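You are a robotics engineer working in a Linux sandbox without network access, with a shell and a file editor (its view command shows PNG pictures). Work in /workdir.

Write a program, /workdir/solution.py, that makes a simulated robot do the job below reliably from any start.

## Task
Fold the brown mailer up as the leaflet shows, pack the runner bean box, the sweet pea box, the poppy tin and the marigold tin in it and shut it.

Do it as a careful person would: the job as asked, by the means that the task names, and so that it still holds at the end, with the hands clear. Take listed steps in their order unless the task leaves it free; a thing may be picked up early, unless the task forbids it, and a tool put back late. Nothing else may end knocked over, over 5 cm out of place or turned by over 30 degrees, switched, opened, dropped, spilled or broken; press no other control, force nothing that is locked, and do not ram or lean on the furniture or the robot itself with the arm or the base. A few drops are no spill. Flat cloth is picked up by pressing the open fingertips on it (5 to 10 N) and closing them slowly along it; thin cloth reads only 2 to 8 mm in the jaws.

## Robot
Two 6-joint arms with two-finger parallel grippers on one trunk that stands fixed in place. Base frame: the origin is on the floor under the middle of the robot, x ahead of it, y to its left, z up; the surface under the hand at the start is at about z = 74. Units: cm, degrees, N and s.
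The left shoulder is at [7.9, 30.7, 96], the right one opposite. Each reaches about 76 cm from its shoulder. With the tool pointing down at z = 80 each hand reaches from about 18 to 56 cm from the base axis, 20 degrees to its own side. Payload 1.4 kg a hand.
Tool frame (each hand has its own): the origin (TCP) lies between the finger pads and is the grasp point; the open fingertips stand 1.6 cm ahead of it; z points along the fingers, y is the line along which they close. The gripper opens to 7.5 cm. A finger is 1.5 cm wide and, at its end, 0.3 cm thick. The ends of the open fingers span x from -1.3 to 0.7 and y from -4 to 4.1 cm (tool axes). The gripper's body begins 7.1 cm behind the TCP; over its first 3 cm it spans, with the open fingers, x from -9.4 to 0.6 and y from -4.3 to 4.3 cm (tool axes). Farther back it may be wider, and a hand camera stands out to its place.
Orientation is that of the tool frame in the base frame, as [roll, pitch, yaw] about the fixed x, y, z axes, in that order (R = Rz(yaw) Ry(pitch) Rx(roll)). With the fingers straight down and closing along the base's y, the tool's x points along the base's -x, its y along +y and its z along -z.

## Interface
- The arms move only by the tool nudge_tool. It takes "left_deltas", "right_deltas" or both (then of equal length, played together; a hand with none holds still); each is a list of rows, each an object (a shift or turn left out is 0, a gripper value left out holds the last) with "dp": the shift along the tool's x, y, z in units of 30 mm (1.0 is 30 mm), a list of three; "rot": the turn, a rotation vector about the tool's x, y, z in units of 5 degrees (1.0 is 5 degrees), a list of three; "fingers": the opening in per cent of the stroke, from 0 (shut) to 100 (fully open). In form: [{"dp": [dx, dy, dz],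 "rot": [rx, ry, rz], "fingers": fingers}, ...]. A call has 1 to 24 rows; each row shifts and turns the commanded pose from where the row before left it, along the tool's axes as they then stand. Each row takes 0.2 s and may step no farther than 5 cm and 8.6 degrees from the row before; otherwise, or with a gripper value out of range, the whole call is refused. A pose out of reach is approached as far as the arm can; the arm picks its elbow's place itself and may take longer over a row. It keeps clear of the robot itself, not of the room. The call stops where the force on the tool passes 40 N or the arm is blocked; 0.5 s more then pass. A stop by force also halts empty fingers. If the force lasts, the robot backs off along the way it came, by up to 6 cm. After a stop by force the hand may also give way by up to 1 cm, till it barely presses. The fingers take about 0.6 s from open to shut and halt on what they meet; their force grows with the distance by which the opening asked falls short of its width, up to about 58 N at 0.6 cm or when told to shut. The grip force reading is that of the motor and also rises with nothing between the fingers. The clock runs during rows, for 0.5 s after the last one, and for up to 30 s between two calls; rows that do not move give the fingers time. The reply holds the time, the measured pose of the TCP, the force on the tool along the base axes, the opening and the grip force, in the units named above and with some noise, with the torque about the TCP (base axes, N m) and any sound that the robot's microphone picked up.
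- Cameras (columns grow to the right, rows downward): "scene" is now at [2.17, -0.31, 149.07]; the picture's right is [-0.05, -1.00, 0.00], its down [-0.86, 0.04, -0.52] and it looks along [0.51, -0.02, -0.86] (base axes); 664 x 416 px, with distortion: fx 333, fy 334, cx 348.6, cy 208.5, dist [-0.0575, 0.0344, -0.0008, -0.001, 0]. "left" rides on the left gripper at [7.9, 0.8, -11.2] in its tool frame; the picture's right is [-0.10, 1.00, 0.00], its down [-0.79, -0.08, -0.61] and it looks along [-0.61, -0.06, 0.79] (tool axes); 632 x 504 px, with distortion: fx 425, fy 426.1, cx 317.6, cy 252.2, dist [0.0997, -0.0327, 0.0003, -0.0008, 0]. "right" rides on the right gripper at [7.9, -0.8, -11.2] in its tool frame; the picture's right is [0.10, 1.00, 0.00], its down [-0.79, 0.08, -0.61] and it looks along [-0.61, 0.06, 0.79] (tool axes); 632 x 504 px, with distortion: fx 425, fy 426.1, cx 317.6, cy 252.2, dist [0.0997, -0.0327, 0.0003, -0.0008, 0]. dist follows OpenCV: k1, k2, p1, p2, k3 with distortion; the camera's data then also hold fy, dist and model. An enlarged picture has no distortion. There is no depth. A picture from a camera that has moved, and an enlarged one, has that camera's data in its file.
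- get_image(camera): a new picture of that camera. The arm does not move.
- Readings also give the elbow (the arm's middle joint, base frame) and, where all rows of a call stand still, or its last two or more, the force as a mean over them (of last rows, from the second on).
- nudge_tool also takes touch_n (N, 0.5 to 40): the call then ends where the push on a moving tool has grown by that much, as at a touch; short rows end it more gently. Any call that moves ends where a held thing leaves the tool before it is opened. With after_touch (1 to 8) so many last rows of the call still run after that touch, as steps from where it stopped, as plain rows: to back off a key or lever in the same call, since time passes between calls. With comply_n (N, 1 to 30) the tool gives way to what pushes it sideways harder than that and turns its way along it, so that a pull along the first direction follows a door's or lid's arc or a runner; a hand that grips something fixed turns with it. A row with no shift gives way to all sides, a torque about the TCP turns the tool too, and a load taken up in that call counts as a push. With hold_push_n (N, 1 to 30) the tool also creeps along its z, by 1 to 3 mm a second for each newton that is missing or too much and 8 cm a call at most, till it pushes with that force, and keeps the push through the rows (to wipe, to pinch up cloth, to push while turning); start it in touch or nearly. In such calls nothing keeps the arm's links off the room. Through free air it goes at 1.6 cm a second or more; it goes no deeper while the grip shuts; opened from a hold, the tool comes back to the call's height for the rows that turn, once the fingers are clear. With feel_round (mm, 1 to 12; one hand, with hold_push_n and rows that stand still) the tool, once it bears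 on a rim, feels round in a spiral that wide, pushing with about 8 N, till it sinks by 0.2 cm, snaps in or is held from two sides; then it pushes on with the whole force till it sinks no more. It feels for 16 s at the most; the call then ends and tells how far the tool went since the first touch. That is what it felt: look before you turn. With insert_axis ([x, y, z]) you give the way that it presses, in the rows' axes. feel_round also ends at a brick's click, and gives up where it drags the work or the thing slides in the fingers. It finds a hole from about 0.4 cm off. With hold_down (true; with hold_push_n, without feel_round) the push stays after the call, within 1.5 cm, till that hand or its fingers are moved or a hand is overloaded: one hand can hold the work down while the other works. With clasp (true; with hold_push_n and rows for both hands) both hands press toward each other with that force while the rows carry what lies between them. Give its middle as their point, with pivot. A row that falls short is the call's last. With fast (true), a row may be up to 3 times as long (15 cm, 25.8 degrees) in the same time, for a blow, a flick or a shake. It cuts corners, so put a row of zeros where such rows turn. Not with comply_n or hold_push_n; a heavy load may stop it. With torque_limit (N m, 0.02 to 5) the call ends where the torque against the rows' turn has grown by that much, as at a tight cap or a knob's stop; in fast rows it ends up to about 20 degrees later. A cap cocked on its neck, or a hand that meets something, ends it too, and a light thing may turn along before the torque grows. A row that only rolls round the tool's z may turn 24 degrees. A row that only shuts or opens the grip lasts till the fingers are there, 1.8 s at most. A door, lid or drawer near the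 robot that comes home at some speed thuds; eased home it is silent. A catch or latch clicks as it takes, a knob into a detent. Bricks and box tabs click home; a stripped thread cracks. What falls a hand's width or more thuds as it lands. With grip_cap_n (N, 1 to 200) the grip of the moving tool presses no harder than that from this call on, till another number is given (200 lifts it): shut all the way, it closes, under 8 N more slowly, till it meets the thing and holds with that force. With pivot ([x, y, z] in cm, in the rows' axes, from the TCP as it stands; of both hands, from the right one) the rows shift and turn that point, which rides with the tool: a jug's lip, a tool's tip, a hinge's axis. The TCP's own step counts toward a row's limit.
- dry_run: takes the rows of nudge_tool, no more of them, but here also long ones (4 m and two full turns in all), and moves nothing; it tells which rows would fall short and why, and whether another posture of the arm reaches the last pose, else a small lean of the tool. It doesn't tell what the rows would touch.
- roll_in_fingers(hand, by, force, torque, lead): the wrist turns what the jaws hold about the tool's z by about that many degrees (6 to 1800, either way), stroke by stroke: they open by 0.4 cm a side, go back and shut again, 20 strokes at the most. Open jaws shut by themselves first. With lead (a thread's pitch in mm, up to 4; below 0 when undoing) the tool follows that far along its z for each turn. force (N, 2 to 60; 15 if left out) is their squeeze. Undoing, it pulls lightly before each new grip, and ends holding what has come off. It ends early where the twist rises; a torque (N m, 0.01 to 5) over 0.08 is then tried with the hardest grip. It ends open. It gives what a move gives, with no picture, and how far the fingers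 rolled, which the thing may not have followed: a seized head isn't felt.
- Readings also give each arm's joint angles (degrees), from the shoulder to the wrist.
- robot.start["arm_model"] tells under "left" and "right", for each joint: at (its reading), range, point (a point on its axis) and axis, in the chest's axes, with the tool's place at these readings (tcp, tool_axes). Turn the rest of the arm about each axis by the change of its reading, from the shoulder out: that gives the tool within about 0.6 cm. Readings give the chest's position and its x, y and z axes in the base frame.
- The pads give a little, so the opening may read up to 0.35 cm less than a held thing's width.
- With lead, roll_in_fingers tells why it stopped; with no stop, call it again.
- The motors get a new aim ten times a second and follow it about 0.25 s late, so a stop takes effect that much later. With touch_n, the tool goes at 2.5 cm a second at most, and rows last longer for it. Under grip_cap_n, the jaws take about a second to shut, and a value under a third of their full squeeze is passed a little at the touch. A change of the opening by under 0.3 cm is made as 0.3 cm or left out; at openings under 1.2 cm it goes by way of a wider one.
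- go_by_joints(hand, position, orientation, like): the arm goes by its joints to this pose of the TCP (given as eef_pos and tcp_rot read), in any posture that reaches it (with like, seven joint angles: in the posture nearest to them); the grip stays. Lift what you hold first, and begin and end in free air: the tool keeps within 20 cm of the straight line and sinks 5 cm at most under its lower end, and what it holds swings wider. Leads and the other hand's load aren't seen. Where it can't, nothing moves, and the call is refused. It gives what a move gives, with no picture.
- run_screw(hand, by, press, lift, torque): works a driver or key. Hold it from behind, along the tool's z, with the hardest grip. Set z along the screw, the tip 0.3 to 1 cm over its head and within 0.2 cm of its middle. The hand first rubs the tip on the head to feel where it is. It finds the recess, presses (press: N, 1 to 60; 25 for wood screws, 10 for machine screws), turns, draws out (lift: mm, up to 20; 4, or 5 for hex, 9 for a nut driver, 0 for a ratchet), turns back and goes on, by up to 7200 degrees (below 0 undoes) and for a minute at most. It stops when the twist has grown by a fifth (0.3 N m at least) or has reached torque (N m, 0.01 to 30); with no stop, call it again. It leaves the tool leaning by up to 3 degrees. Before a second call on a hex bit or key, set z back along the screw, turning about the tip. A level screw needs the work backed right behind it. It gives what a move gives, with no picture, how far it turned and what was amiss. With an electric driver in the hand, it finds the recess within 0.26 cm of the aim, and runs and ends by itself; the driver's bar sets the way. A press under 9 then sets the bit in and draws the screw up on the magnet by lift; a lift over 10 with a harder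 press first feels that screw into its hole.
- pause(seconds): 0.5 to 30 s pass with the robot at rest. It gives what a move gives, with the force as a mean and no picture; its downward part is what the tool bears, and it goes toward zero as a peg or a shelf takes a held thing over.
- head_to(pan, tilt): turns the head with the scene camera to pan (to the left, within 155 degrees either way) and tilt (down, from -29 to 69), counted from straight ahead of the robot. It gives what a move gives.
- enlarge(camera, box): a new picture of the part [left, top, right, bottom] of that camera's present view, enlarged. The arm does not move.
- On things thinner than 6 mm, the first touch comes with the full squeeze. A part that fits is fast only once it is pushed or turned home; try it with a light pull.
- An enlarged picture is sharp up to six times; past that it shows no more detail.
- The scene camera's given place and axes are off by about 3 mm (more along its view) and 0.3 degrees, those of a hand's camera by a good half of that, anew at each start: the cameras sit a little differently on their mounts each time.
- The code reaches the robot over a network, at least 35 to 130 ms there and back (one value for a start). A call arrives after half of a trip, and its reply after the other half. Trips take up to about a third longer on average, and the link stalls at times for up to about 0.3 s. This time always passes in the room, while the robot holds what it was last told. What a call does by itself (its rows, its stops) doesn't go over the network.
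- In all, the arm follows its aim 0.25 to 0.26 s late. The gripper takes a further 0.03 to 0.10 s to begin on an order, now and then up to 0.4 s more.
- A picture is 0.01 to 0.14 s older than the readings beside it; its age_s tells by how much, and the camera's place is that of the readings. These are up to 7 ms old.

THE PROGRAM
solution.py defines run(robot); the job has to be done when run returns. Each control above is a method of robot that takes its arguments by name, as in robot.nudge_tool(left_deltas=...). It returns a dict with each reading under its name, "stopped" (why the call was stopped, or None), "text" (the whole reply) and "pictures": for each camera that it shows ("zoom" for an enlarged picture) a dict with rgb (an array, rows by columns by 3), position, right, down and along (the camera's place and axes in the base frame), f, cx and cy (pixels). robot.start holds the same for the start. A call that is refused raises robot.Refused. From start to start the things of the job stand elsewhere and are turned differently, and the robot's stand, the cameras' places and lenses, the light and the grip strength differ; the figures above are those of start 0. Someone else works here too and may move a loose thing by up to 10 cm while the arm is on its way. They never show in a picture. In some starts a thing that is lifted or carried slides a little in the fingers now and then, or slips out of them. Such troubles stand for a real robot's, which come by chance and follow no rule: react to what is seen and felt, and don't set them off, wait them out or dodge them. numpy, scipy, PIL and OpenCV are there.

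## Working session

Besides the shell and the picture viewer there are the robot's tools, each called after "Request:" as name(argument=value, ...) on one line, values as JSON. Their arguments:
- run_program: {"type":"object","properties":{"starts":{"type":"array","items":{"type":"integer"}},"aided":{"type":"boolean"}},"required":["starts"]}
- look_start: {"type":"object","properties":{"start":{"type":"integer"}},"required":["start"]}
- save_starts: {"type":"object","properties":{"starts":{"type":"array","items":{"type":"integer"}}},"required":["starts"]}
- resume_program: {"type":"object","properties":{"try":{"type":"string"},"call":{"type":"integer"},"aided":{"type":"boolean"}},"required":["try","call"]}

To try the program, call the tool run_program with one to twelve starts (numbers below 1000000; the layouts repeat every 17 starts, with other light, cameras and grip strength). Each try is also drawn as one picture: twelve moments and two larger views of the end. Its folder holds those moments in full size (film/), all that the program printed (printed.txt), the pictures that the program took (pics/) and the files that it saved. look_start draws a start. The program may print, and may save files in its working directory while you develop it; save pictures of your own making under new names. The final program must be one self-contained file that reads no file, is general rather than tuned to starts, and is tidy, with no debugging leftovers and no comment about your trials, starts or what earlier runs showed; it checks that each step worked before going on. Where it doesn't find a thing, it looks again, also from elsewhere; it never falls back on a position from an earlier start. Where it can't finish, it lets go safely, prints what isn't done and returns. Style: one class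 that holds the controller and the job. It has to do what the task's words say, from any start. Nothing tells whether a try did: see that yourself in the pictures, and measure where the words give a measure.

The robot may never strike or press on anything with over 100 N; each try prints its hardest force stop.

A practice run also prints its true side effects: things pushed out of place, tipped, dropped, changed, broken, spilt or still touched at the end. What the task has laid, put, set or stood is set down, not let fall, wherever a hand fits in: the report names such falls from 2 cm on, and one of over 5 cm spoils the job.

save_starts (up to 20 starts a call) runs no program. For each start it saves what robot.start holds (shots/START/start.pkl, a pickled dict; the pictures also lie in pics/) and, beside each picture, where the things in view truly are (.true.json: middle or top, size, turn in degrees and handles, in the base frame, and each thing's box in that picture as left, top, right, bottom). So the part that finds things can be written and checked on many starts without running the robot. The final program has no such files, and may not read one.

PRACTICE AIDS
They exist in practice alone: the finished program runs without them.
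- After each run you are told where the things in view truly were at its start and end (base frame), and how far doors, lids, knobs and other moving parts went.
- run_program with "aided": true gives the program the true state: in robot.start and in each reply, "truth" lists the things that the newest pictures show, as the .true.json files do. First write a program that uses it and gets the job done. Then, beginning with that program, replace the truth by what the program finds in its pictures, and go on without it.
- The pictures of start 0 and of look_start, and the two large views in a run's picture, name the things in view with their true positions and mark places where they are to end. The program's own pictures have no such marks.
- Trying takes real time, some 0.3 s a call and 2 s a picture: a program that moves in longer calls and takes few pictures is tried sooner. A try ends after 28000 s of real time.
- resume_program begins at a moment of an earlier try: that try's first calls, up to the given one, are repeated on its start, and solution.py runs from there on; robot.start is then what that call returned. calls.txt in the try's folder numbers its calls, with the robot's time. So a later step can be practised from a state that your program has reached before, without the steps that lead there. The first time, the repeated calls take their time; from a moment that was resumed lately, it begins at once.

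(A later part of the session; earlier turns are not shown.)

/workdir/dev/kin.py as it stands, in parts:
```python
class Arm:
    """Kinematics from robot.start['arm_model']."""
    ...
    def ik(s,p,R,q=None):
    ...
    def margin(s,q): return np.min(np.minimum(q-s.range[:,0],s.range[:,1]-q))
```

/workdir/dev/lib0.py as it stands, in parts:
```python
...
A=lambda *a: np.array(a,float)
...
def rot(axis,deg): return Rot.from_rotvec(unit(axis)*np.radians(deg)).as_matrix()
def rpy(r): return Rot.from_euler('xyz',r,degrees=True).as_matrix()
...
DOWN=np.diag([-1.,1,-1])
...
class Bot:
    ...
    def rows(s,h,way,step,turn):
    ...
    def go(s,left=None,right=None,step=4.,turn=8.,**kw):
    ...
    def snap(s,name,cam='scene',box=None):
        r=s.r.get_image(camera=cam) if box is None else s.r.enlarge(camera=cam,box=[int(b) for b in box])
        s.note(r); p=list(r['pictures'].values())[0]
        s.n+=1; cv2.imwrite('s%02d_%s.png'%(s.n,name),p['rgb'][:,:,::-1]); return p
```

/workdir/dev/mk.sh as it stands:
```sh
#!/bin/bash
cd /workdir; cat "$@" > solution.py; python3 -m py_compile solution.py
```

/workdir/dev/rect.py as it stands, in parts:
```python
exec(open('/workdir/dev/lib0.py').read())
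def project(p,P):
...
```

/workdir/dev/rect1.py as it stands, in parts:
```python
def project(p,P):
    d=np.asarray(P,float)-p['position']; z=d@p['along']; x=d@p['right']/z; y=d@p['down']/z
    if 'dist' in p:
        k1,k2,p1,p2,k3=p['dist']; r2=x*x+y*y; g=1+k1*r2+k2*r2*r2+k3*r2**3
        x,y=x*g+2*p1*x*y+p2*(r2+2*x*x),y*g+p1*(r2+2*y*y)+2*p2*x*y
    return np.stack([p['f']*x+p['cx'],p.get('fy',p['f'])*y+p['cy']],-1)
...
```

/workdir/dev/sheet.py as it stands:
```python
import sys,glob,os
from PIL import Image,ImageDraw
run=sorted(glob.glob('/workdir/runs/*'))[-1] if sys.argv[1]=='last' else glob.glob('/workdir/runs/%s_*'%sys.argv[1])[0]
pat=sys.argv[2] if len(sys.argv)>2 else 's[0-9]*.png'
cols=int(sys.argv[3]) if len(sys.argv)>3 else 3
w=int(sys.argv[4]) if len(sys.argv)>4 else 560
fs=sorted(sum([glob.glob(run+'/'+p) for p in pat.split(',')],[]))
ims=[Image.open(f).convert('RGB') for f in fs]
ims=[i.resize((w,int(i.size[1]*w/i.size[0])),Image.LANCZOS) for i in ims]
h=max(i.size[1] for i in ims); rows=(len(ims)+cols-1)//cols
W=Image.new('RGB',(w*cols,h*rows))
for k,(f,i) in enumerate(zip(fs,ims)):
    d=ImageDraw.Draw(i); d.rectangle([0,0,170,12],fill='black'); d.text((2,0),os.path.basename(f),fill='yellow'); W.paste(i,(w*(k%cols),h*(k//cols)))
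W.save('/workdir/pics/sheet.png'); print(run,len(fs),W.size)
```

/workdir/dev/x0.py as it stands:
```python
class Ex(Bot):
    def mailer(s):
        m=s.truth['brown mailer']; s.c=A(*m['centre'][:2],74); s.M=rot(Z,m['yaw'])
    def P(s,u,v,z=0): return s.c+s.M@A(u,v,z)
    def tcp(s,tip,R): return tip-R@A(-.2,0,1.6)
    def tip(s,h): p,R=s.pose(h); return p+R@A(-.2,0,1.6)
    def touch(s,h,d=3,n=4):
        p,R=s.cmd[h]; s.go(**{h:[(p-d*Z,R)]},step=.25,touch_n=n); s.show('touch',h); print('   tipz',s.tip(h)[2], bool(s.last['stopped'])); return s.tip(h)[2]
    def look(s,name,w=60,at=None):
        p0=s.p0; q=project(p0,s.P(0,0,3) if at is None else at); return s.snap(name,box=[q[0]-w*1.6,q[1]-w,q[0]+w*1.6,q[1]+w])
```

View /workdir/pics/sheet.png

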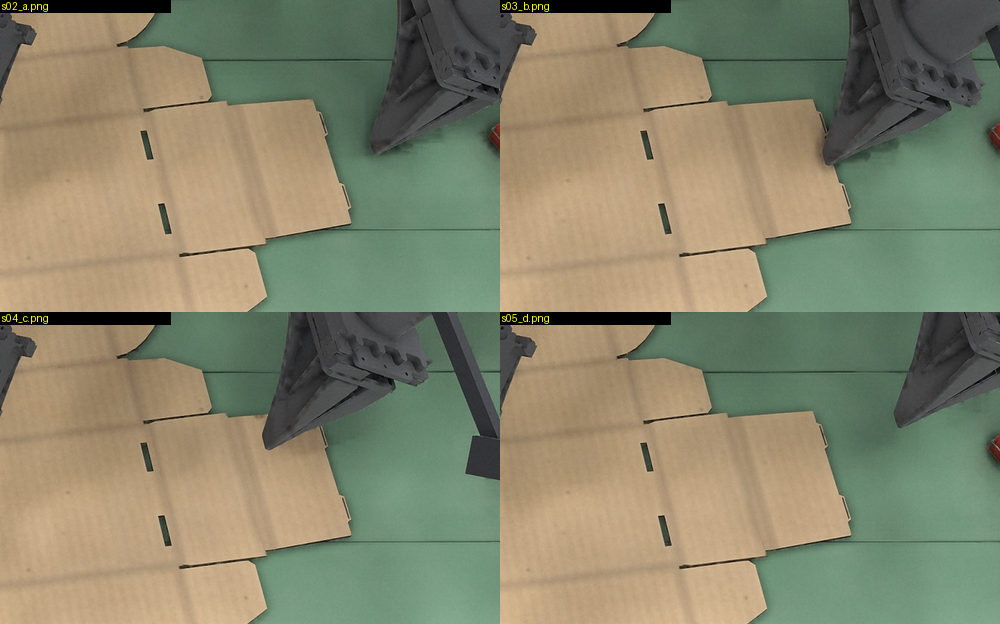

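```bash
cd /workdir
cat > dev/blank.py <<'EOF'
HALF=[(0,-10.38),(.55,-10.53),(.95,-10.92),(1.1,-11.45),(9.82,-11.45),(9.82,-11.27),(12.53,-11.05),(15,-9.66),(15,-6.35),(14.62,-5.96),(15.92,-5.82),(15.92,-5.4),(22.16,-5.08),(22.16,5.08),(15.92,5.4),(15.92,5.82),(14.62,5.96),(15,6.38),(15,9.73),(12.53,11.09),(9.82,11.27),(9.82,11.5),(8.98,11.5),(8.98,11.7),(9.98,11.92),(10.97,12.48),(11.97,13.47),(12.96,14.85),(13.82,16.39),(13.82,20.1),(8.98,21.8),(8.98,22.49),(8.47,22.49),(8.47,25.5),(8.2,26.5),(7.25,27.4),(6.25,27.68),(0,27.68)]
OUTLINE=np.array(HALF+[(-u,v) for u,v in HALF[-2:0:-1]])
EOF
cat > dev/e4.py <<'EOF'
def run(robot):
    b=Ex(robot); robot.head_to(pan=0,tilt=64)
    park={'left':(A(33,42,97),DOWN,0),'right':(A(33,-42,97),DOWN,0)}
    b.go(left=[park['left']],right=[park['right']])
    b.p0=b.snap('all'); b.mailer(); z=b.look('flat',90,b.P(0,7,0))
    T=dict(b.truth); rng=np.random.default_rng(1); data=[]
    pts=np.array([b.P(u,v,.25) for u,v in OUTLINE])
    for h,sg in (('right',-1),('left',1)):
        arm=Arm(robot.start,h); pic=robot.start['pictures'][h]; p,R=np.array(robot.start[h+'_eef_pos']),rpy(robot.start[h+'_tcp_rot'])
        cp=R.T@(pic['position']-p); cR=R.T@np.column_stack([pic[k] for k in('right','down','along')])
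        n=0; q0=arm.at
        while n<22:
            p=A(rng.uniform(28,50),sg*rng.uniform(-8,28),rng.uniform(82,90))
            az=rng.uniform(-180,180); R=rot(A(np.cos(np.radians(az)),np.sin(np.radians(az)),0),rng.uniform(0,60))@rot(Z,rng.uniform(-120,120))@DOWN
            C=R@cR; cam=dict(pic,position=p+R@cp,right=C[:,0],down=C[:,1],along=C[:,2])
            uv=project(cam,pts); ok=((pts-cam['position'])@C[:,2]>5)&(uv[:,0]>0)&(uv[:,0]<632)&(uv[:,1]>0)&(uv[:,1]<330)
            if ok.sum()<32 or cam['position'][2]<82 or cam['position'][0]<23 or (p+R@A(-9,0,-7))[2]<80: continue
            q,e=arm.ik(p,R,arm.at)
            if e>.05 or arm.margin(q)<8 or q[2]<15: continue
            p0,R0=b.cmd[h]; good=True; qq=q0
            for w in b.rows(h,[(p,R)],8,20):
                qq,e=arm.ik(w[0],w[1],qq); good&=e<.05 and arm.margin(qq)>3 and (w[0]+w[1]@cp)[0]>22 and (w[0]+w[1]@cp)[2]>79
            if not good: continue
            q0=qq; prev=b.last[h+'_joint angles']; b.go(**{h:[(p,R),(p,R)]}); r=robot.get_image(camera=h)
            data.append((h,r['pictures'][h],{k:v for k,v in b.last.items() if k.startswith(h)},b.cmd[h],prev)); n+=1
        b.go(**{h:[(b.cmd[h][0]+8*Z,None),park[h]]})
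    pickle.dump((robot.start,T,z,data),open('cal.pkl','wb'))
EOF
dev/mk.sh dev/lib0.py dev/rect1.py dev/kin.py dev/blank.py dev/x0.py dev/e4.py
```

```text
(no output)
```

Request:
run_program(starts=[8,12,3], aided=true)

```text
start 8: the program ran to its end; ended at 142 s after 94 calls; force stops 0; side effects: none; picture: runs/008_start8/film.png
truly, at the start (base frame, cm): brown mailer middle [39.4, -6.9, 74.1], turned -82.0 degrees; runner bean box middle [50.6, 17.7, 75.0], turned -42.0 degrees; brown mailer inside top [39.8, -6.8, 74.3], turned -82.0 degrees; sweet pea box middle [30.8, 37.5, 74.9], turned 104.0 degrees; poppy tin middle [44.0, -43.9, 74.8], turned 118.0 degrees; marigold tin middle [60.8, -43.6, 74.8], turned -31.0 degrees; brown mailer left front ear middle [29.4, 4.1, 74.1], turned to -0.0 degrees (shut 90.0, open 0.0); brown mailer left wall top middle [37.2, 9.2, 74.1], turned to 0.0 degrees (shut 90.0, open 0.0); brown mailer left inner wall middle [36.8, 12.4, 74.1], turned to 0.0 degrees (shut 90.0, open 0.0); brown mailer left outer wall middle [37.7, 6.0, 74.1], turned to -0.0 degrees (shut 90.0, open 0.0); brown mailer front wall middle [31.0, -8.0, 74.1], turned to 0.0 degrees (shut 90.0, open 0.0); brown mailer left back ear middle [46.1, 6.4, 74.1], turned to 0.0 degrees (shut 90.0, open 0.0); brown mailer back wall middle [47.9, -5.7, 74.1], turned to -0.0 degrees (shut 90.0, open 0.0); brown mailer right front ear middle [32.7, -20.1, 74.1], turned to -0.0 degrees (shut 90.0, open 0.0); brown mailer left lid wing middle [54.8, 6.4, 74.1], turned to 0.0 degrees (shut 90.0, open 0.0); brown mailer right inner wall middle [42.0, -26.1, 74.1], turned to 0.0 degrees (shut 90.0, open 0.0)
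truly, at the end (base frame, cm): brown mailer middle [39.4, -6.9, 74.1], turned -82.0 degrees; runner bean box middle [50.6, 17.7, 75.0], turned -42.0 degrees; brown mailer inside top [39.8, -6.8, 74.3], turned -82.0 degrees; sweet pea box middle [30.8, 37.5, 74.9], turned 104.0 degrees; poppy tin middle [44.0, -43.9, 74.8], turned 118.0 degrees; marigold tin middle [60.8, -43.6, 74.8], turned -31.0 degrees; brown mailer right inner wall middle [42.0, -26.1, 74.1], turned to 0.0 degrees (shut 90.0, open 0.0); brown mailer right wall top middle [41.6, -22.9, 74.1], turned to 0.0 degrees (shut 90.0, open 0.0); brown mailer right front ear middle [32.7, -20.1, 74.1], turned to -0.0 degrees (shut 90.0, open 0.0); brown mailer right outer wall middle [41.2, -19.7, 74.1], turned to -0.0 degrees (shut 90.0, open 0.0); brown mailer right back ear middle [49.4, -17.8, 74.1], turned to 0.0 degrees (shut 90.0, open 0.0); brown mailer left inner wall middle [36.8, 12.4, 74.1], turned to 0.0 degrees (shut 90.0, open 0.0); brown mailer left wall top middle [37.2, 9.2, 74.1], turned to 0.0 degrees (shut 90.0, open 0.0); brown mailer front wall middle [31.0, -8.0, 74.1], turned to 0.0 degrees (shut 90.0, open 0.0); brown mailer left outer wall middle [37.7, 6.0, 74.1], turned to -0.0 degrees (shut 90.0, open 0.0); brown mailer right lid wing middle [57.8, -15.5, 74.1], turned to 0.0 degrees (shut 90.0, open 0.0)
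truly, parts that move: brown mailer left front ear turns from 90 (shut) to 0 (open) degrees: -0 at the start, -0 to -0 on the way, -0 at the end; brown mailer left wall top turns from 90 (shut) to 0 (open) degrees: 0 at the start, 0 to 0 on the way, 0 at the end; brown mailer left inner wall turns from 90 (shut) to 0 (open) degrees: 0 at the start, 0 to 0 on the way, 0 at the end; brown mailer left outer wall turns from 90 (shut) to 0 (open) degrees: -0 at the start, -0 to -0 on the way, -0 at the end; brown mailer front wall turns from 90 (shut) to 0 (open) degrees: 0 at the start, 0 to 0 on the way, 0 at the end; brown mailer left back ear turns from 90 (shut) to 0 (open) degrees: 0 at the start, 0 to 0 on the way, 0 at the end; brown mailer back wall turns from 90 (shut) to 0 (open) degrees: -0 at the start, -0 to -0 on the way, -0 at the end; brown mailer right front ear turns from 90 (shut) to 0 (open) degrees: -0 at the start, -0 to -0 on the way, -0 at the end

start 12: the program ran to its end; ended at 139 s after 94 calls; force stops 0; side effects: none; picture: runs/008_start12/film.png
truly, at the start (base frame, cm): brown mailer middle [40.6, 2.8, 74.1], turned -98.0 degrees; runner bean box middle [59.9, 25.6, 75.0], turned 107.0 degrees; brown mailer inside top [41.0, 2.8, 74.3], turned -98.0 degrees; sweet pea box middle [39.5, 33.7, 74.9], turned 64.0 degrees; poppy tin middle [44.2, -25.5, 74.8], turned -159.0 degrees; marigold tin middle [57.8, -24.0, 74.8], turned -19.0 degrees; brown mailer left wall top middle [42.9, 18.9, 74.1], turned to 0.0 degrees (shut 90.0, open 0.0); brown mailer left inner wall middle [43.3, 22.1, 74.1], turned to 0.0 degrees (shut 90.0, open 0.0); brown mailer left front ear middle [34.0, 16.1, 74.1], turned to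 -0.0 degrees (shut 90.0, open 0.0); brown mailer left outer wall middle [42.4, 15.7, 74.1], turned to -0.0 degrees (shut 90.0, open 0.0); brown mailer right front ear middle [30.5, -8.1, 74.1], turned to -0.0 degrees (shut 90.0, open 0.0); brown mailer right outer wall middle [38.7, -10.0, 74.1], turned to -0.0 degrees (shut 90.0, open 0.0); brown mailer right wall top middle [38.3, -13.2, 74.1], turned to 0.0 degrees (shut 90.0, open 0.0); brown mailer right inner wall middle [37.8, -16.4, 74.1], turned to 0.0 degrees (shut 90.0, open 0.0); brown mailer left back ear middle [50.6, 13.8, 74.1], turned to 0.0 degrees (shut 90.0, open 0.0); brown mailer front wall middle [32.1, 4.0, 74.1], turned to 0.0 degrees (shut 90.0, open 0.0)
truly, at the end (base frame, cm): brown mailer middle [40.6, 2.8, 74.1], turned -98.0 degrees; runner bean box middle [59.9, 25.6, 75.0], turned 107.0 degrees; brown mailer inside top [41.0, 2.8, 74.3], turned -98.0 degrees; sweet pea box middle [39.5, 33.7, 74.9], turned 64.0 degrees; poppy tin middle [44.2, -25.5, 74.8], turned -159.0 degrees; marigold tin middle [57.8, -24.0, 74.8], turned -19.0 degrees; brown mailer left inner wall middle [43.3, 22.1, 74.1], turned to 0.0 degrees (shut 90.0, open 0.0); brown mailer left wall top middle [42.9, 18.9, 74.1], turned to 0.0 degrees (shut 90.0, open 0.0); brown mailer left front ear middle [34.0, 16.1, 74.1], turned to -0.0 degrees (shut 90.0, open 0.0); brown mailer right inner wall middle [37.8, -16.4, 74.1], turned to 0.0 degrees (shut 90.0, open 0.0); brown mailer left outer wall middle [42.4, 15.7, 74.1], turned to -0.0 degrees (shut 90.0, open 0.0); brown mailer right wall top middle [38.3, -13.2, 74.1], turned to 0.0 degrees (shut 90.0, open 0.0); brown mailer right outer wall middle [38.7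, -10.0, 74.1], turned to -0.0 degrees (shut 90.0, open 0.0); brown mailer left back ear middle [50.6, 13.8, 74.1], turned to 0.0 degrees (shut 90.0, open 0.0); brown mailer right front ear middle [30.5, -8.1, 74.1], turned to -0.0 degrees (shut 90.0, open 0.0); brown mailer right back ear middle [47.2, -10.5, 74.1], turned to 0.0 degrees (shut 90.0, open 0.0)
truly, parts that move: brown mailer left wall top turns from 90 (shut) to 0 (open) degrees: 0 at the start, 0 to 0 on the way, 0 at the end; brown mailer left inner wall turns from 90 (shut) to 0 (open) degrees: 0 at the start, 0 to 0 on the way, 0 at the end; brown mailer left front ear turns from 90 (shut) to 0 (open) degrees: -0 at the start, -0 to -0 on the way, -0 at the end; brown mailer left outer wall turns from 90 (shut) to 0 (open) degrees: -0 at the start, -0 to -0 on the way, -0 at the end; brown mailer right front ear turns from 90 (shut) to 0 (open) degrees: -0 at the start, -0 to -0 on the way, -0 at the end; brown mailer right outer wall turns from 90 (shut) to 0 (open) degrees: -0 at the start, -0 to -0 on the way, -0 at the end; brown mailer right wall top turns from 90 (shut) to 0 (open) degrees: 0 at the start, 0 to 0 on the way, 0 at the end; brown mailer right inner wall turns from 90 (shut) to 0 (open) degrees: 0 at the start, 0 to 0 on the way, 0 at the end

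start 3: the program ran to its end; ended at 139 s after 94 calls; force stops 0; side effects: none; picture: runs/008_start3/film.png
truly, at the start (base frame, cm): brown mailer middle [42.8, -4.8, 74.1], turned 15.0 degrees; runner bean box middle [44.5, 31.6, 75.0], turned -125.0 degrees; brown mailer inside top [42.7, -4.4, 74.3], turned 15.0 degrees; sweet pea box middle [24.1, 35.1, 74.9], turned -125.0 degrees; poppy tin middle [36.2, -25.3, 74.8], turned 72.0 degrees; marigold tin middle [29.0, -36.9, 74.8], turned 46.0 degrees; brown mailer left lid wing middle [27.8, 8.9, 74.1], turned to 0.0 degrees (shut 90.0, open 0.0); brown mailer lid middle [38.5, 11.6, 74.1], turned to -0.0 degrees (shut 90.0, open 0.0); brown mailer tuck flap middle [36.5, 19.4, 74.1], turned to -0.0 degrees (shut 90.0, open 0.0); brown mailer left front ear middle [33.1, -16.0, 74.1], turned to -0.0 degrees (shut 90.0, open 0.0); brown mailer left wall top middle [27.1, -8.9, 74.1], turned to 0.0 degrees (shut 90.0, open 0.0); brown mailer left outer wall middle [30.2, -8.1, 74.1], turned to -0.0 degrees (shut 90.0, open 0.0); brown mailer left inner wall middle [24.0, -9.7, 74.1], turned to 0.0 degrees (shut 90.0, open 0.0); brown mailer left back ear middle [28.8, 0.2, 74.1], turned to 0.0 degrees (shut 90.0, open 0.0); brown mailer back wall middle [40.6, 3.5, 74.1], turned to -0.0 degrees (shut 90.0, open 0.0); brown mailer right lid wing middle [49.2, 14.5, 74.1], turned to 0.0 degrees (shut 90.0, open 0.0)
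truly, at the end (base frame, cm): brown mailer middle [42.8, -4.8, 74.1], turned 15.0 degrees; runner bean box middle [44.5, 31.6, 75.0], turned -125.0 degrees; brown mailer inside top [42.7, -4.4, 74.3], turned 15.0 degrees; sweet pea box middle [24.1, 35.1, 74.9], turned -125.0 degrees; poppy tin middle [36.2, -25.3, 74.8], turned 72.0 degrees; marigold tin middle [29.0, -36.9, 74.8], turned 46.0 degrees; brown mailer tuck flap middle [36.5, 19.4, 74.1], turned to -0.0 degrees (shut 90.0, open 0.0); brown mailer left front ear middle [33.1, -16.0, 74.1], turned to -0.0 degrees (shut 90.0, open 0.0); brown mailer lid middle [38.5, 11.6, 74.1], turned to -0.0 degrees (shut 90.0, open 0.0); brown mailer right lid wing middle [49.2, 14.5, 74.1], turned to 0.0 degrees (shut 90.0, open 0.0); brown mailer front wall middle [45.0, -13.0, 74.1], turned to 0.0 degrees (shut 90.0, open 0.0); brown mailer left lid wing middle [27.8, 8.9, 74.1], turned to 0.0 degrees (shut 90.0, open 0.0); brown mailer left inner wall middle [24.0, -9.7, 74.1], turned to 0.0 degrees (shut 90.0, open 0.0); brown mailer left wall top middle [27.1, -8.9, 74.1], turned to 0.0 degrees (shut 90.0, open 0.0); brown mailer left outer wall middle [30.2, -8.1, 74.1], turned to -0.0 degrees (shut 90.0, open 0.0)
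truly, parts that move: brown mailer left lid wing turns from 90 (shut) to 0 (open) degrees: 0 at the start, 0 to 0 on the way, 0 at the end; brown mailer lid turns from 90 (shut) to 0 (open) degrees: -0 at the start, -0 to -0 on the way, -0 at the end; brown mailer tuck flap turns from 90 (shut) to 0 (open) degrees: -0 at the start, -0 to -0 on the way, -0 at the end; brown mailer left front ear turns from 90 (shut) to 0 (open) degrees: -0 at the start, -0 to -0 on the way, -0 at the end; brown mailer left wall top turns from 90 (shut) to 0 (open) degrees: 0 at the start, 0 to 0 on the way, 0 at the end; brown mailer left outer wall turns from 90 (shut) to 0 (open) degrees: -0 at the start, -0 to -0 on the way, -0 at the end; brown mailer left inner wall turns from 90 (shut) to 0 (open) degrees: 0 at the start, 0 to 0 on the way, 0 at the end; brown mailer left back ear turns from 90 (shut) to 0 (open) degrees: 0 at the start, 0 to 0 on the way, 0 at the end
```

```bash
cd /workdir; ls runs; python3 dev/sheet.py last 'pics/0[1-5]*_right.png' 5 380
```

```text
002_start0
003_start2
004_start9
005_start2
006_start9
007_start8
008_start12
008_start3
008_start8
/workdir/runs/008_start8 20 (1900, 1212)
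```

View /workdir/pics/sheet.png

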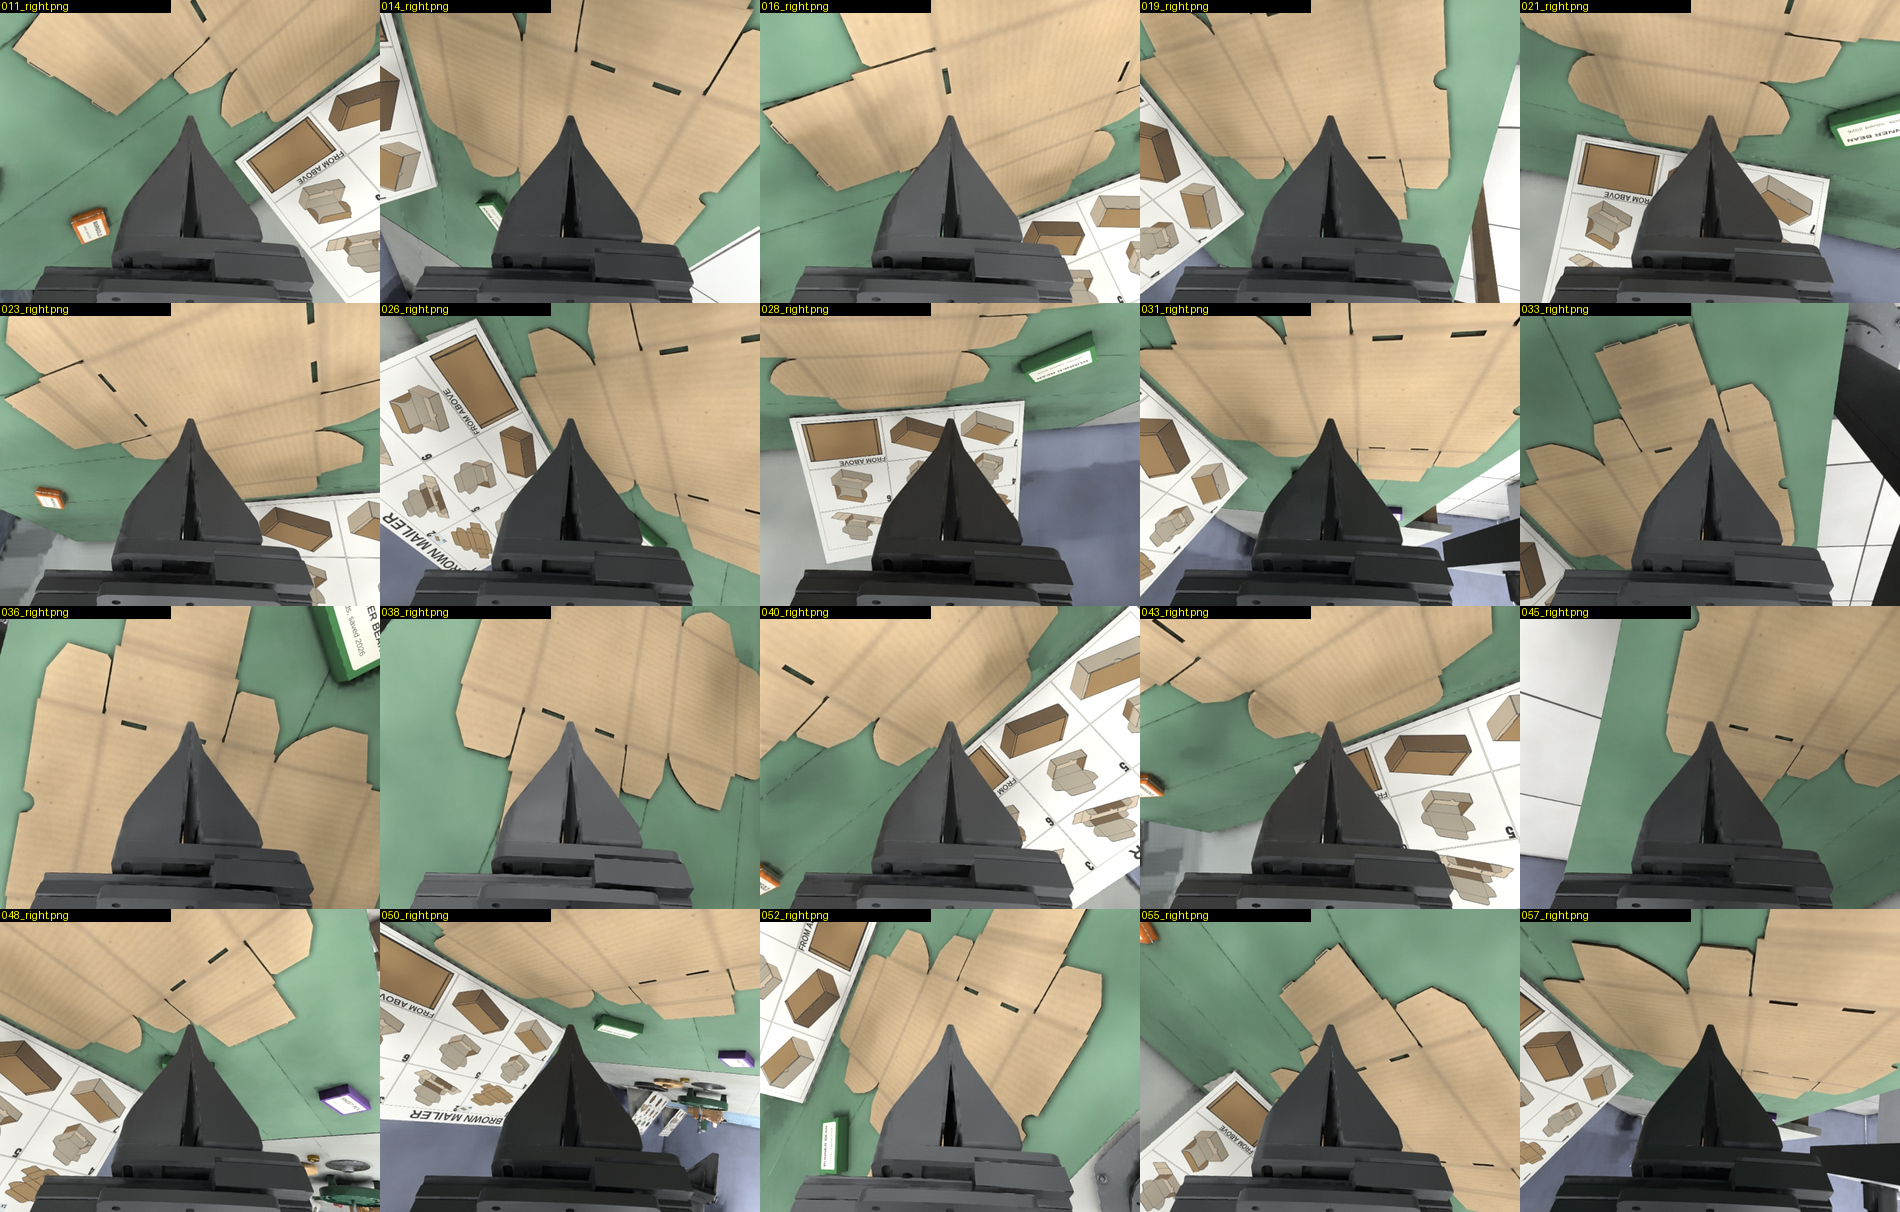

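```bash
cd /workdir
cat > /tmp/a.py <<'EOF'
exec(open('/workdir/dev/lib0.py').read()); exec(open('/workdir/dev/rect1.py').read())
import matplotlib
EOF
python3 /tmp/a.py 2>&1 | tail -1
cat > /tmp/a.py <<'EOF'
exec(open('/workdir/dev/lib0.py').read()); exec(open('/workdir/dev/rect1.py').read())
ims=[]
for s in range(17):
    st=pickle.load(open(f'shots/{s}/start.pkl','rb'))
    for c in('scene','left','right'):
        L=np.log(cv2.GaussianBlur(st['pictures'][c]['rgb'].astype(np.float32),(0,0),1)+4)
        a=L[...,0]-L[...,1]; b=L[...,1]-L[...,2]
        H=np.histogram2d(-b.ravel(),a.ravel(),bins=150,range=[[-.8,.4],[-.6,.6]])[0]
        im=cv2.applyColorMap((np.log1p(H)/9*255).clip(0,255).astype(np.uint8),cv2.COLORMAP_JET); im[100]//=2; im[:,75]//=2
        cv2.putText(im,f'{s}{c[0]}',(2,12),0,.4,(255,255,255)); ims.append(im)
ims+=[ims[0]*0]*3
cv2.imwrite('pics/a.png',np.vstack([np.hstack(ims[i:i+9]) for i in range(0,54,9)]))
EOF
python3 /tmp/a.py
```

```text
ModuleNotFoundError: No module named 'matplotlib'
```

View /workdir/pics/a.png

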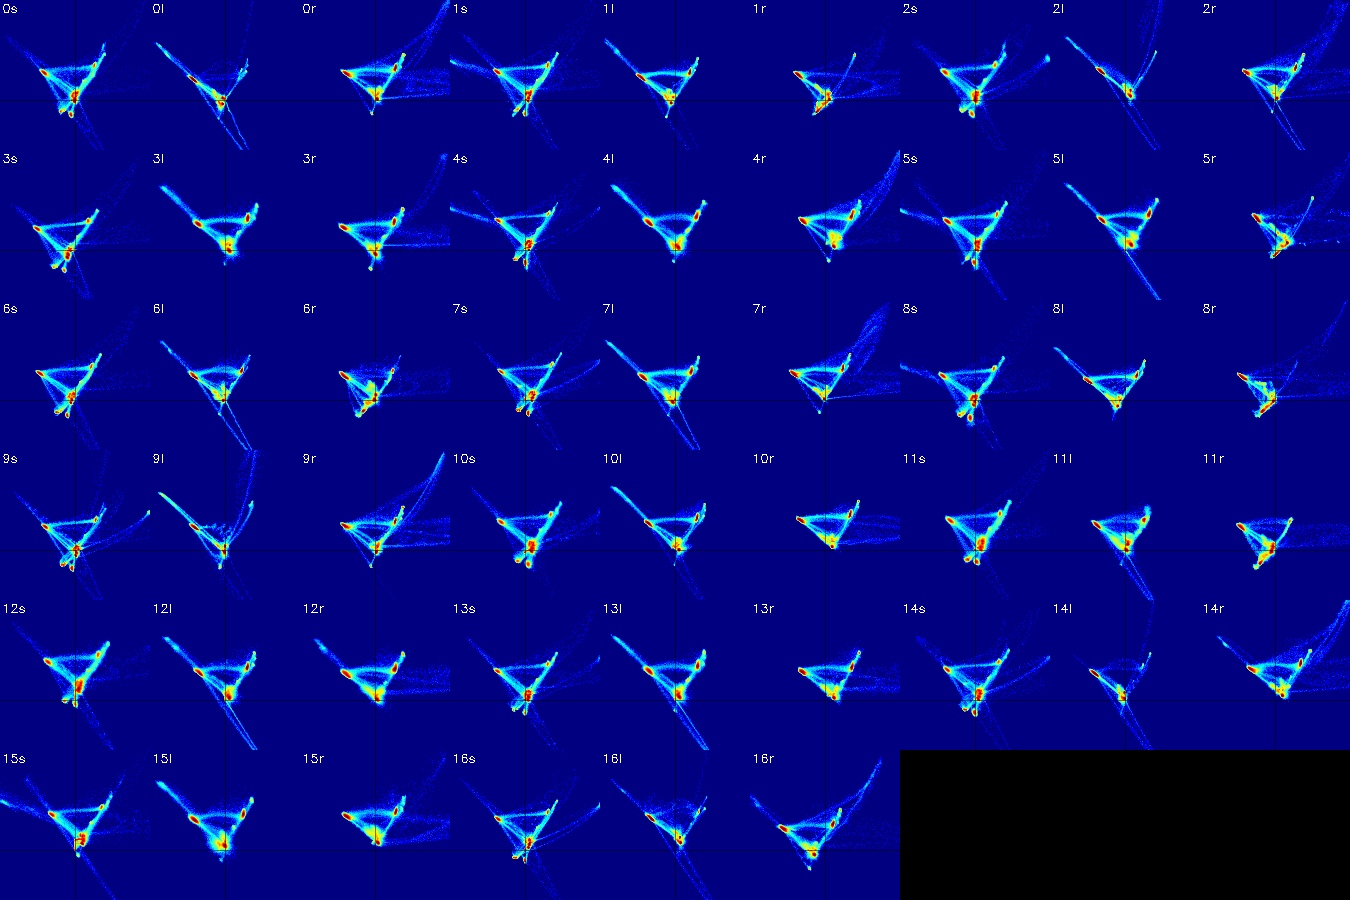

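```bash
cd /workdir; cat > dev/vis.py <<'EOF'
from scipy.ndimage import map_coordinates
from scipy.optimize import least_squares
SLOTS=[np.array([(a*u,b*v) for u,v in ((9.2,1.78),(9.2,4.16),(9.65,4.16),(9.65,1.78))])[::a*b] for a in(1,-1) for b in(1,-1)]
def campose(p): return p['position'],np.column_stack([p['right'],p['down'],p['along']])
def withpose(p,c,C): return dict(p,position=c,right=C[:,0],down=C[:,1],along=C[:,2])
def colours(p):
    L=np.log(cv2.GaussianBlur(p['rgb'].astype(np.float32),(0,0),.8)+4)
    ab=np.dstack([L[...,0]-L[...,1],L[...,1]-L[...,2]]); s=ab[::4,::4].reshape(-1,2); c=A(-.24,.22)
    for r in(.12,.09,.06,.05):
        near=np.linalg.norm(s-c,axis=1)<r
        if near.sum()>100: c=s[near].mean(0)
    ab=ab-(c-A(-.24,.22))*.8
    table=(np.linalg.norm(ab-A(-.24,.22),axis=2)<.11)
    card=(ab[...,0]>.06)&(ab[...,0]<.33)&(ab[...,1]>.14)&(ab[...,1]<.5)
    return card,table,ab
def edge_samples(poly,gap=.4):
    P=[];N=[]
    for a,b in zip(poly,np.roll(poly,-1,0)):
        L=np.linalg.norm(b-a); n=int(L/gap)
        if L<.35: continue
        for t in (np.arange(n)+.5)/max(n,1) if n else [.5]: P.append(a+(b-a)*t); N.append(A((b-a)[1],-(b-a)[0])/L)
    return np.array(P),np.array(N)
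EP,EN=[np.vstack(x) for x in zip(*[edge_samples(q) for q in [OUTLINE]+SLOTS])]
def coarse(p,card,table,c,M,reach=4,turns=range(-8,9,2),ppc=3):
    n=int((34+reach)*ppc); g=np.arange(-n,n+1)/ppc; uu,vv=np.meshgrid(g,g)
    P=c+uu[...,None]*M[:,0]+(vv[...,None]+7)*M[:,1]; uv=project(p,P).astype(np.float32)
    d=P-p['position']; uv[(d@p['along'])<.6*np.linalg.norm(d,axis=2)]=-9
    S=cv2.remap(card.astype(np.float32)-table,uv[...,0],uv[...,1],cv2.INTER_LINEAR)
    best=None;m=34*ppc
    for t in turns:
        T=np.zeros((2*m+1,2*m+1),np.uint8); q=(OUTLINE-A(0,7))@rot(Z,t)[:2,:2].T
        cv2.fillPoly(T,[np.round((q*ppc+m)*8).astype(np.int32)],1,shift=3)
        T=2.*T-cv2.dilate(T,np.ones((4*ppc+1,4*ppc+1),np.uint8))
        r=cv2.matchTemplate(S,T.astype(np.float32),cv2.TM_CCORR); _,v,_,(i,j)=cv2.minMaxLoc(r)
        if best is None or v>best[0]: best=(v,t,(i-(n-m))/ppc,(j-(n-m))/ppc)
    v,t,du,dv=best; M2=M@rot(Z,t)
    return c+M@A(du,7+dv,0)-M2@A(0,7,0),M2
def find_edges(p,card,table,red,P,N,w):
    uv=project(p,P); d=P-p['position']; H,W=red.shape
    t=project(p,P+.05*np.cross(Z,N))-uv; n=np.c_[t[:,1],-t[:,0]]; n/=np.linalg.norm(n,axis=1)[:,None]
    n*=np.sign(np.sum(n*(project(p,P+.05*N)-uv),1))[:,None]
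    s=np.arange(-w-6,w+6.01,.5); xy=uv[:,None]+s[None,:,None]*n[:,None]; co=[xy[...,1],xy[...,0]]
    r=map_coordinates(red,co,order=1,mode='nearest'); cd=map_coordinates(card,co,order=0); tb=map_coordinates(table,co,order=0)
    g=r[:,:-2]-r[:,2:]; k=np.arange(12,len(s)-12)
    out=tb[:,k+5]|tb[:,k+8]|tb[:,k+12]
    sc=g[:,k-1]*(cd[:,k-5]&cd[:,k-9]&out); j=sc.argmax(1); i=np.arange(len(P)); kk=k[j]-1
    a,b_,c=g[i,kk-1],g[i,kk],g[i,kk+1]; off=s[kk+1]+.5*np.clip(.5*(a-c)/np.minimum(a-2*b_+c,-1e-6),-1,1)
    ok=(sc[i,j]>6)&(d@p['along']>.6*np.linalg.norm(d,axis=1))&(uv[:,0]>6)&(uv[:,0]<W-7)&(uv[:,1]>6)&(uv[:,1]<H-7)
    return ok,uv+off[:,None]*n,n
def fit_camera(p,c,M):
    """camera pose from a view of the flat blank lying at c (top face), M"""
    card,table,_=colours(p); red=cv2.GaussianBlur(p['rgb'][...,0].astype(np.float32),(0,0),.7)
    c2,M2=coarse(p,card,table,c,M); D=M@M2.T; c0,C0=campose(p); c1,C1=c+D@(c0-c2),D@C0
    P=c+EP@M[:,:2].T; N=EN@M[:,:2].T; x=np.zeros(6)
    cam=lambda x: withpose(p,c1+x[:3],cv2.Rodrigues(x[3:]/30)[0]@C1)
    for w in(25,14,7,3,2):
        ok,q,n=find_edges(cam(x),card,table,red,P,N,w)
        if ok.sum()<25: return None
        f=lambda x: np.r_[np.sum((project(cam(x),P[ok])-q[ok])*n[ok],1),x*.1]
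        r=least_squares(f,x,loss='cauchy',f_scale=max(w/5,.5)); x=r.x
    res=r.fun[:-6]; return cam(x),ok,res,r.jac
EOF
cat > /tmp/a.py <<'EOF'
import sys
for f in('lib0','rect1','kin','blank','vis'): exec(open(f'/workdir/dev/{f}.py').read())
for s in (8,12,3):
    st,T,z,data=pickle.load(open(f'runs/008_start{s}/cal.pkl','rb'))
    parts=[t for t in T.values() if 'pivot' in t]
    loc={'back wall':(0,8.55),'front wall':(0,-8.5),'left back ear':(-12.24,8.42),'right back ear':(12.24,8.42),'left front ear':(-12.24,-8.42),'right front ear':(12.24,-8.42),'left inner wall':(-19.42,0),'right inner wall':(19.42,0),'left outer wall':(-13,0),'right outer wall':(13,0),'left wall top':(-16.25,0),'right wall top':(16.25,0),'lid':(0,16.95),'tuck flap':(0,25),'brown mailer':(0,0)}
    a=np.array([loc[k] for k in loc if k in T]); b=np.array([T[k]['centre'][:2] for k in loc if k in T])
    za,zb=a@[1,1j],b@[1,1j]; e=np.sum((zb-zb.mean())*np.conj(za-za.mean())); e/=abs(e); o=zb.mean()-e*za.mean()
    c=A(o.real,o.imag,74.28); M=rot(Z,np.degrees(np.angle(e))); out=[]; ims=[]
    r=fit_camera(z,c,M); print(s,'scene',r[0]['position']-z['position'],Rot.from_matrix(campose(r[0])[1]@campose(z)[1].T).as_rotvec(degrees=True),r[1].sum(),np.median(abs(r[2])))
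    t0=time.time()
    for h,p,rd,cmd,prev in data:
        r=fit_camera(p,c,M)
        if r is None: print('fail'); continue
        cam,ok,res,J=r; c0,C0=campose(p); c1,C1=campose(cam); tp=np.array(rd[h+'_eef_pos']); D=C1@C0.T
        sd=np.sqrt(np.diag(np.linalg.inv(J.T@J)))*.5
        if s==8: print(h[0],ok.sum(),'%.2f %.2f'%(np.median(abs(res)),np.mean(abs(res)<1)),'dtcp',c1+D@(tp-c0)-tp,'drot',Rot.from_matrix(D).as_rotvec(degrees=True),'sd %.3f'%sd.max())
        out.append((h,rd,cmd,prev,c0,C0,c1,C1,ok.sum(),np.mean(abs(res)<1),sd.max()))
    print(time.time()-t0)
    pickle.dump((st['arm_model'],st['chest position'],out),open(f'/workdir/dev/cal{s}.pkl','wb'))
EOF
python3 /tmp/a.py
```

```text
8 scene [-0.31 -0.39 -0.06] [ 0.45 -0.08  0.1 ] 382 0.1394074793869626
r 155 0.16 0.97 dtcp [-0.58  0.47  0.38] drot [ 1.63 -2.24 -2.83] sd 0.076
r 215 0.19 0.96 dtcp [-0.43  0.22  0.56] drot [-0.59 -2.43 -2.8 ] sd 0.021
r 178 0.19 0.94 dtcp [0.03 0.25 0.29] drot [-0.72 -1.61 -2.83] sd 0.042
r 184 0.15 0.98 dtcp [-0.45  0.16  0.58] drot [ 0.4  -2.06 -3.07] sd 0.022
r 155 0.18 0.92 dtcp [0.06 0.31 0.11] drot [-1.08 -1.54 -2.58] sd 0.026
r 203 0.13 1.00 dtcp [-0.39  0.52  0.35] drot [ 0.76 -2.61 -2.93] sd 0.023
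r 166 0.23 0.99 dtcp [-0.21  0.85  0.23] drot [ 0.87 -3.02 -2.51] sd 0.046
r 199 0.21 0.97 dtcp [0.16 0.68 0.17] drot [ 0.56 -3.57 -2.66] sd 0.024
r 178 0.11 0.97 dtcp [-0.53  0.48  0.56] drot [ 1.41 -2.17 -2.58] sd 0.032
r 143 0.16 0.99 dtcp [-0.19  0.62  0.63] drot [ 1.85 -1.87 -2.95] sd 0.094
r 214 0.13 0.99 dtcp [-0.39  0.13  0.25] drot [-1.35 -0.88 -2.38] sd 0.020
r 251 0.15 0.96 dtcp [-0.27  0.24  0.3 ] drot [-0.87 -2.74 -2.65] sd 0.024
r 176 0.19 0.98 dtcp [ 0.14  0.26 -0.21] drot [-1.49 -1.75 -2.75] sd 0.039
r 188 0.20 0.98 dtcp [-0.26  0.18 -0.47] drot [-2.46  0.14 -0.65] sd 0.032
r 139 0.16 0.99 dtcp [0.07 0.31 0.42] drot [ 0.22 -1.76 -3.14] sd 0.047
r 136 0.15 0.96 dtcp [0.1  0.37 0.36] drot [ 0.84 -3.19 -2.55] sd 0.133
r 109 0.14 0.98 dtcp [0.3  0.39 0.16] drot [-0.8  -3.23 -2.4 ] sd 0.112
r 186 0.13 0.97 dtcp [-0.35  0.71  0.25] drot [ 0.52 -2.38 -3.08] sd 0.070
r 189 0.12 0.98 dtcp [-0.44  0.37  0.52] drot [ 0.3  -0.84 -2.93] sd 0.096
r 265 0.15 1.00 dtcp [-0.73  0.48  0.4 ] drot [ 3.08 -3.43 -1.5 ] sd 0.028
r 146 0.13 0.90 dtcp [-0.26  0.48  0.44] drot [ 0.64 -2.92 -2.53] sd 0.033
r 228 0.13 0.96 dtcp [-0.38 -0.06  0.22] drot [-1.37 -0.41 -2.2 ] sd 0.019
l 264 0.13 0.98 dtcp [-0.14 -0.01 -0.03] drot [-0.63  0.95  2.13] sd 0.026
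l 142 0.14 0.99 dtcp [ 0.39  0.08 -0.17] drot [-1.01  1.57  1.17] sd 0.038
l 176 0.14 0.93 dtcp [-0.13  0.26 -0.6 ] drot [-1.24  0.76  1.87] sd 0.030
l 256 0.14 0.96 dtcp [ 0.15 -0.18  0.09] drot [0.07 0.85 1.7 ] sd 0.015
l 117 0.13 0.97 dtcp [ 0.56  0.3  -0.04] drot [-1.68  1.29  0.63] sd 0.079
l 174 0.13 0.99 dtcp [-0.12  0.16 -0.11] drot [-0.64  2.02  0.98] sd 0.109
l 164 0.21 0.97 dtcp [-0.02 -0.2  -0.17] drot [-0.31  0.76  2.05] sd 0.043
l 140 0.13 0.97 dtcp [ 0.21 -0.14 -0.78] drot [-1.83  0.23  0.45] sd 0.039
l 236 0.16 0.98 dtcp [-0.    0.05 -0.61] drot [-0.51  0.28  2.46] sd 0.020
l 319 0.12 0.97 dtcp [-0.18 -0.14 -0.11] drot [-0.9   0.93  1.77] sd 0.018
l 183 0.17 0.93 dtcp [ 0.33  0.02 -0.26] drot [-0.29  1.08  2.2 ] sd 0.026
l 187 0.20 0.98 dtcp [-0.03 -0.17 -0.29] drot [-0.83  1.15  1.62] sd 0.038
l 204 0.10 0.99 dtcp [-0.15  0.01 -0.02] drot [-0.76  1.75  0.96] sd 0.109
l 269 0.16 0.99 dtcp [-0.19  0.25 -0.34] drot [-1.03  1.15  1.87] sd 0.018
l 115 0.12 1.00 dtcp [ 0.39  0.1  -0.75] drot [-1.39  0.55  1.69] sd 0.108
l 210 0.16 0.98 dtcp [ 0.11 -0.11  0.09] drot [-0.56  1.21  1.71] sd 0.042
l 167 0.15 0.96 dtcp [ 0.42  0.02 -0.18] drot [-1.25  1.    1.55] sd 0.033
l 226 0.13 0.97 dtcp [-0.11 -0.19 -0.19] drot [-0.7   0.6   2.05] sd 0.018
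l 233 0.19 0.97 dtcp [-0.07  0.41 -0.69] drot [-1.23  0.9   1.72] sd 0.021
l 230 0.14 0.97 dtcp [-0.03  0.12 -0.61] drot [-1.43  1.01  0.99] sd 0.017
l 130 0.10 0.97 dtcp [-0.2   0.3  -0.47] drot [-0.67  0.8   2.08] sd 0.036
l 179 0.14 0.97 dtcp [-0.28  0.09 -0.25] drot [-0.33  0.87  1.99] sd 0.026
2.799755573272705
12 scene [-0.07 -0.08 -0.63] [-0.51  0.03 -0.3 ] 383 0.1725489413244577
2.7078819274902344
3 scene [0.08 0.12 0.13] [-0.48  0.05 -0.07] 384 0.1657473875228443
fail
2.627041816711426
```

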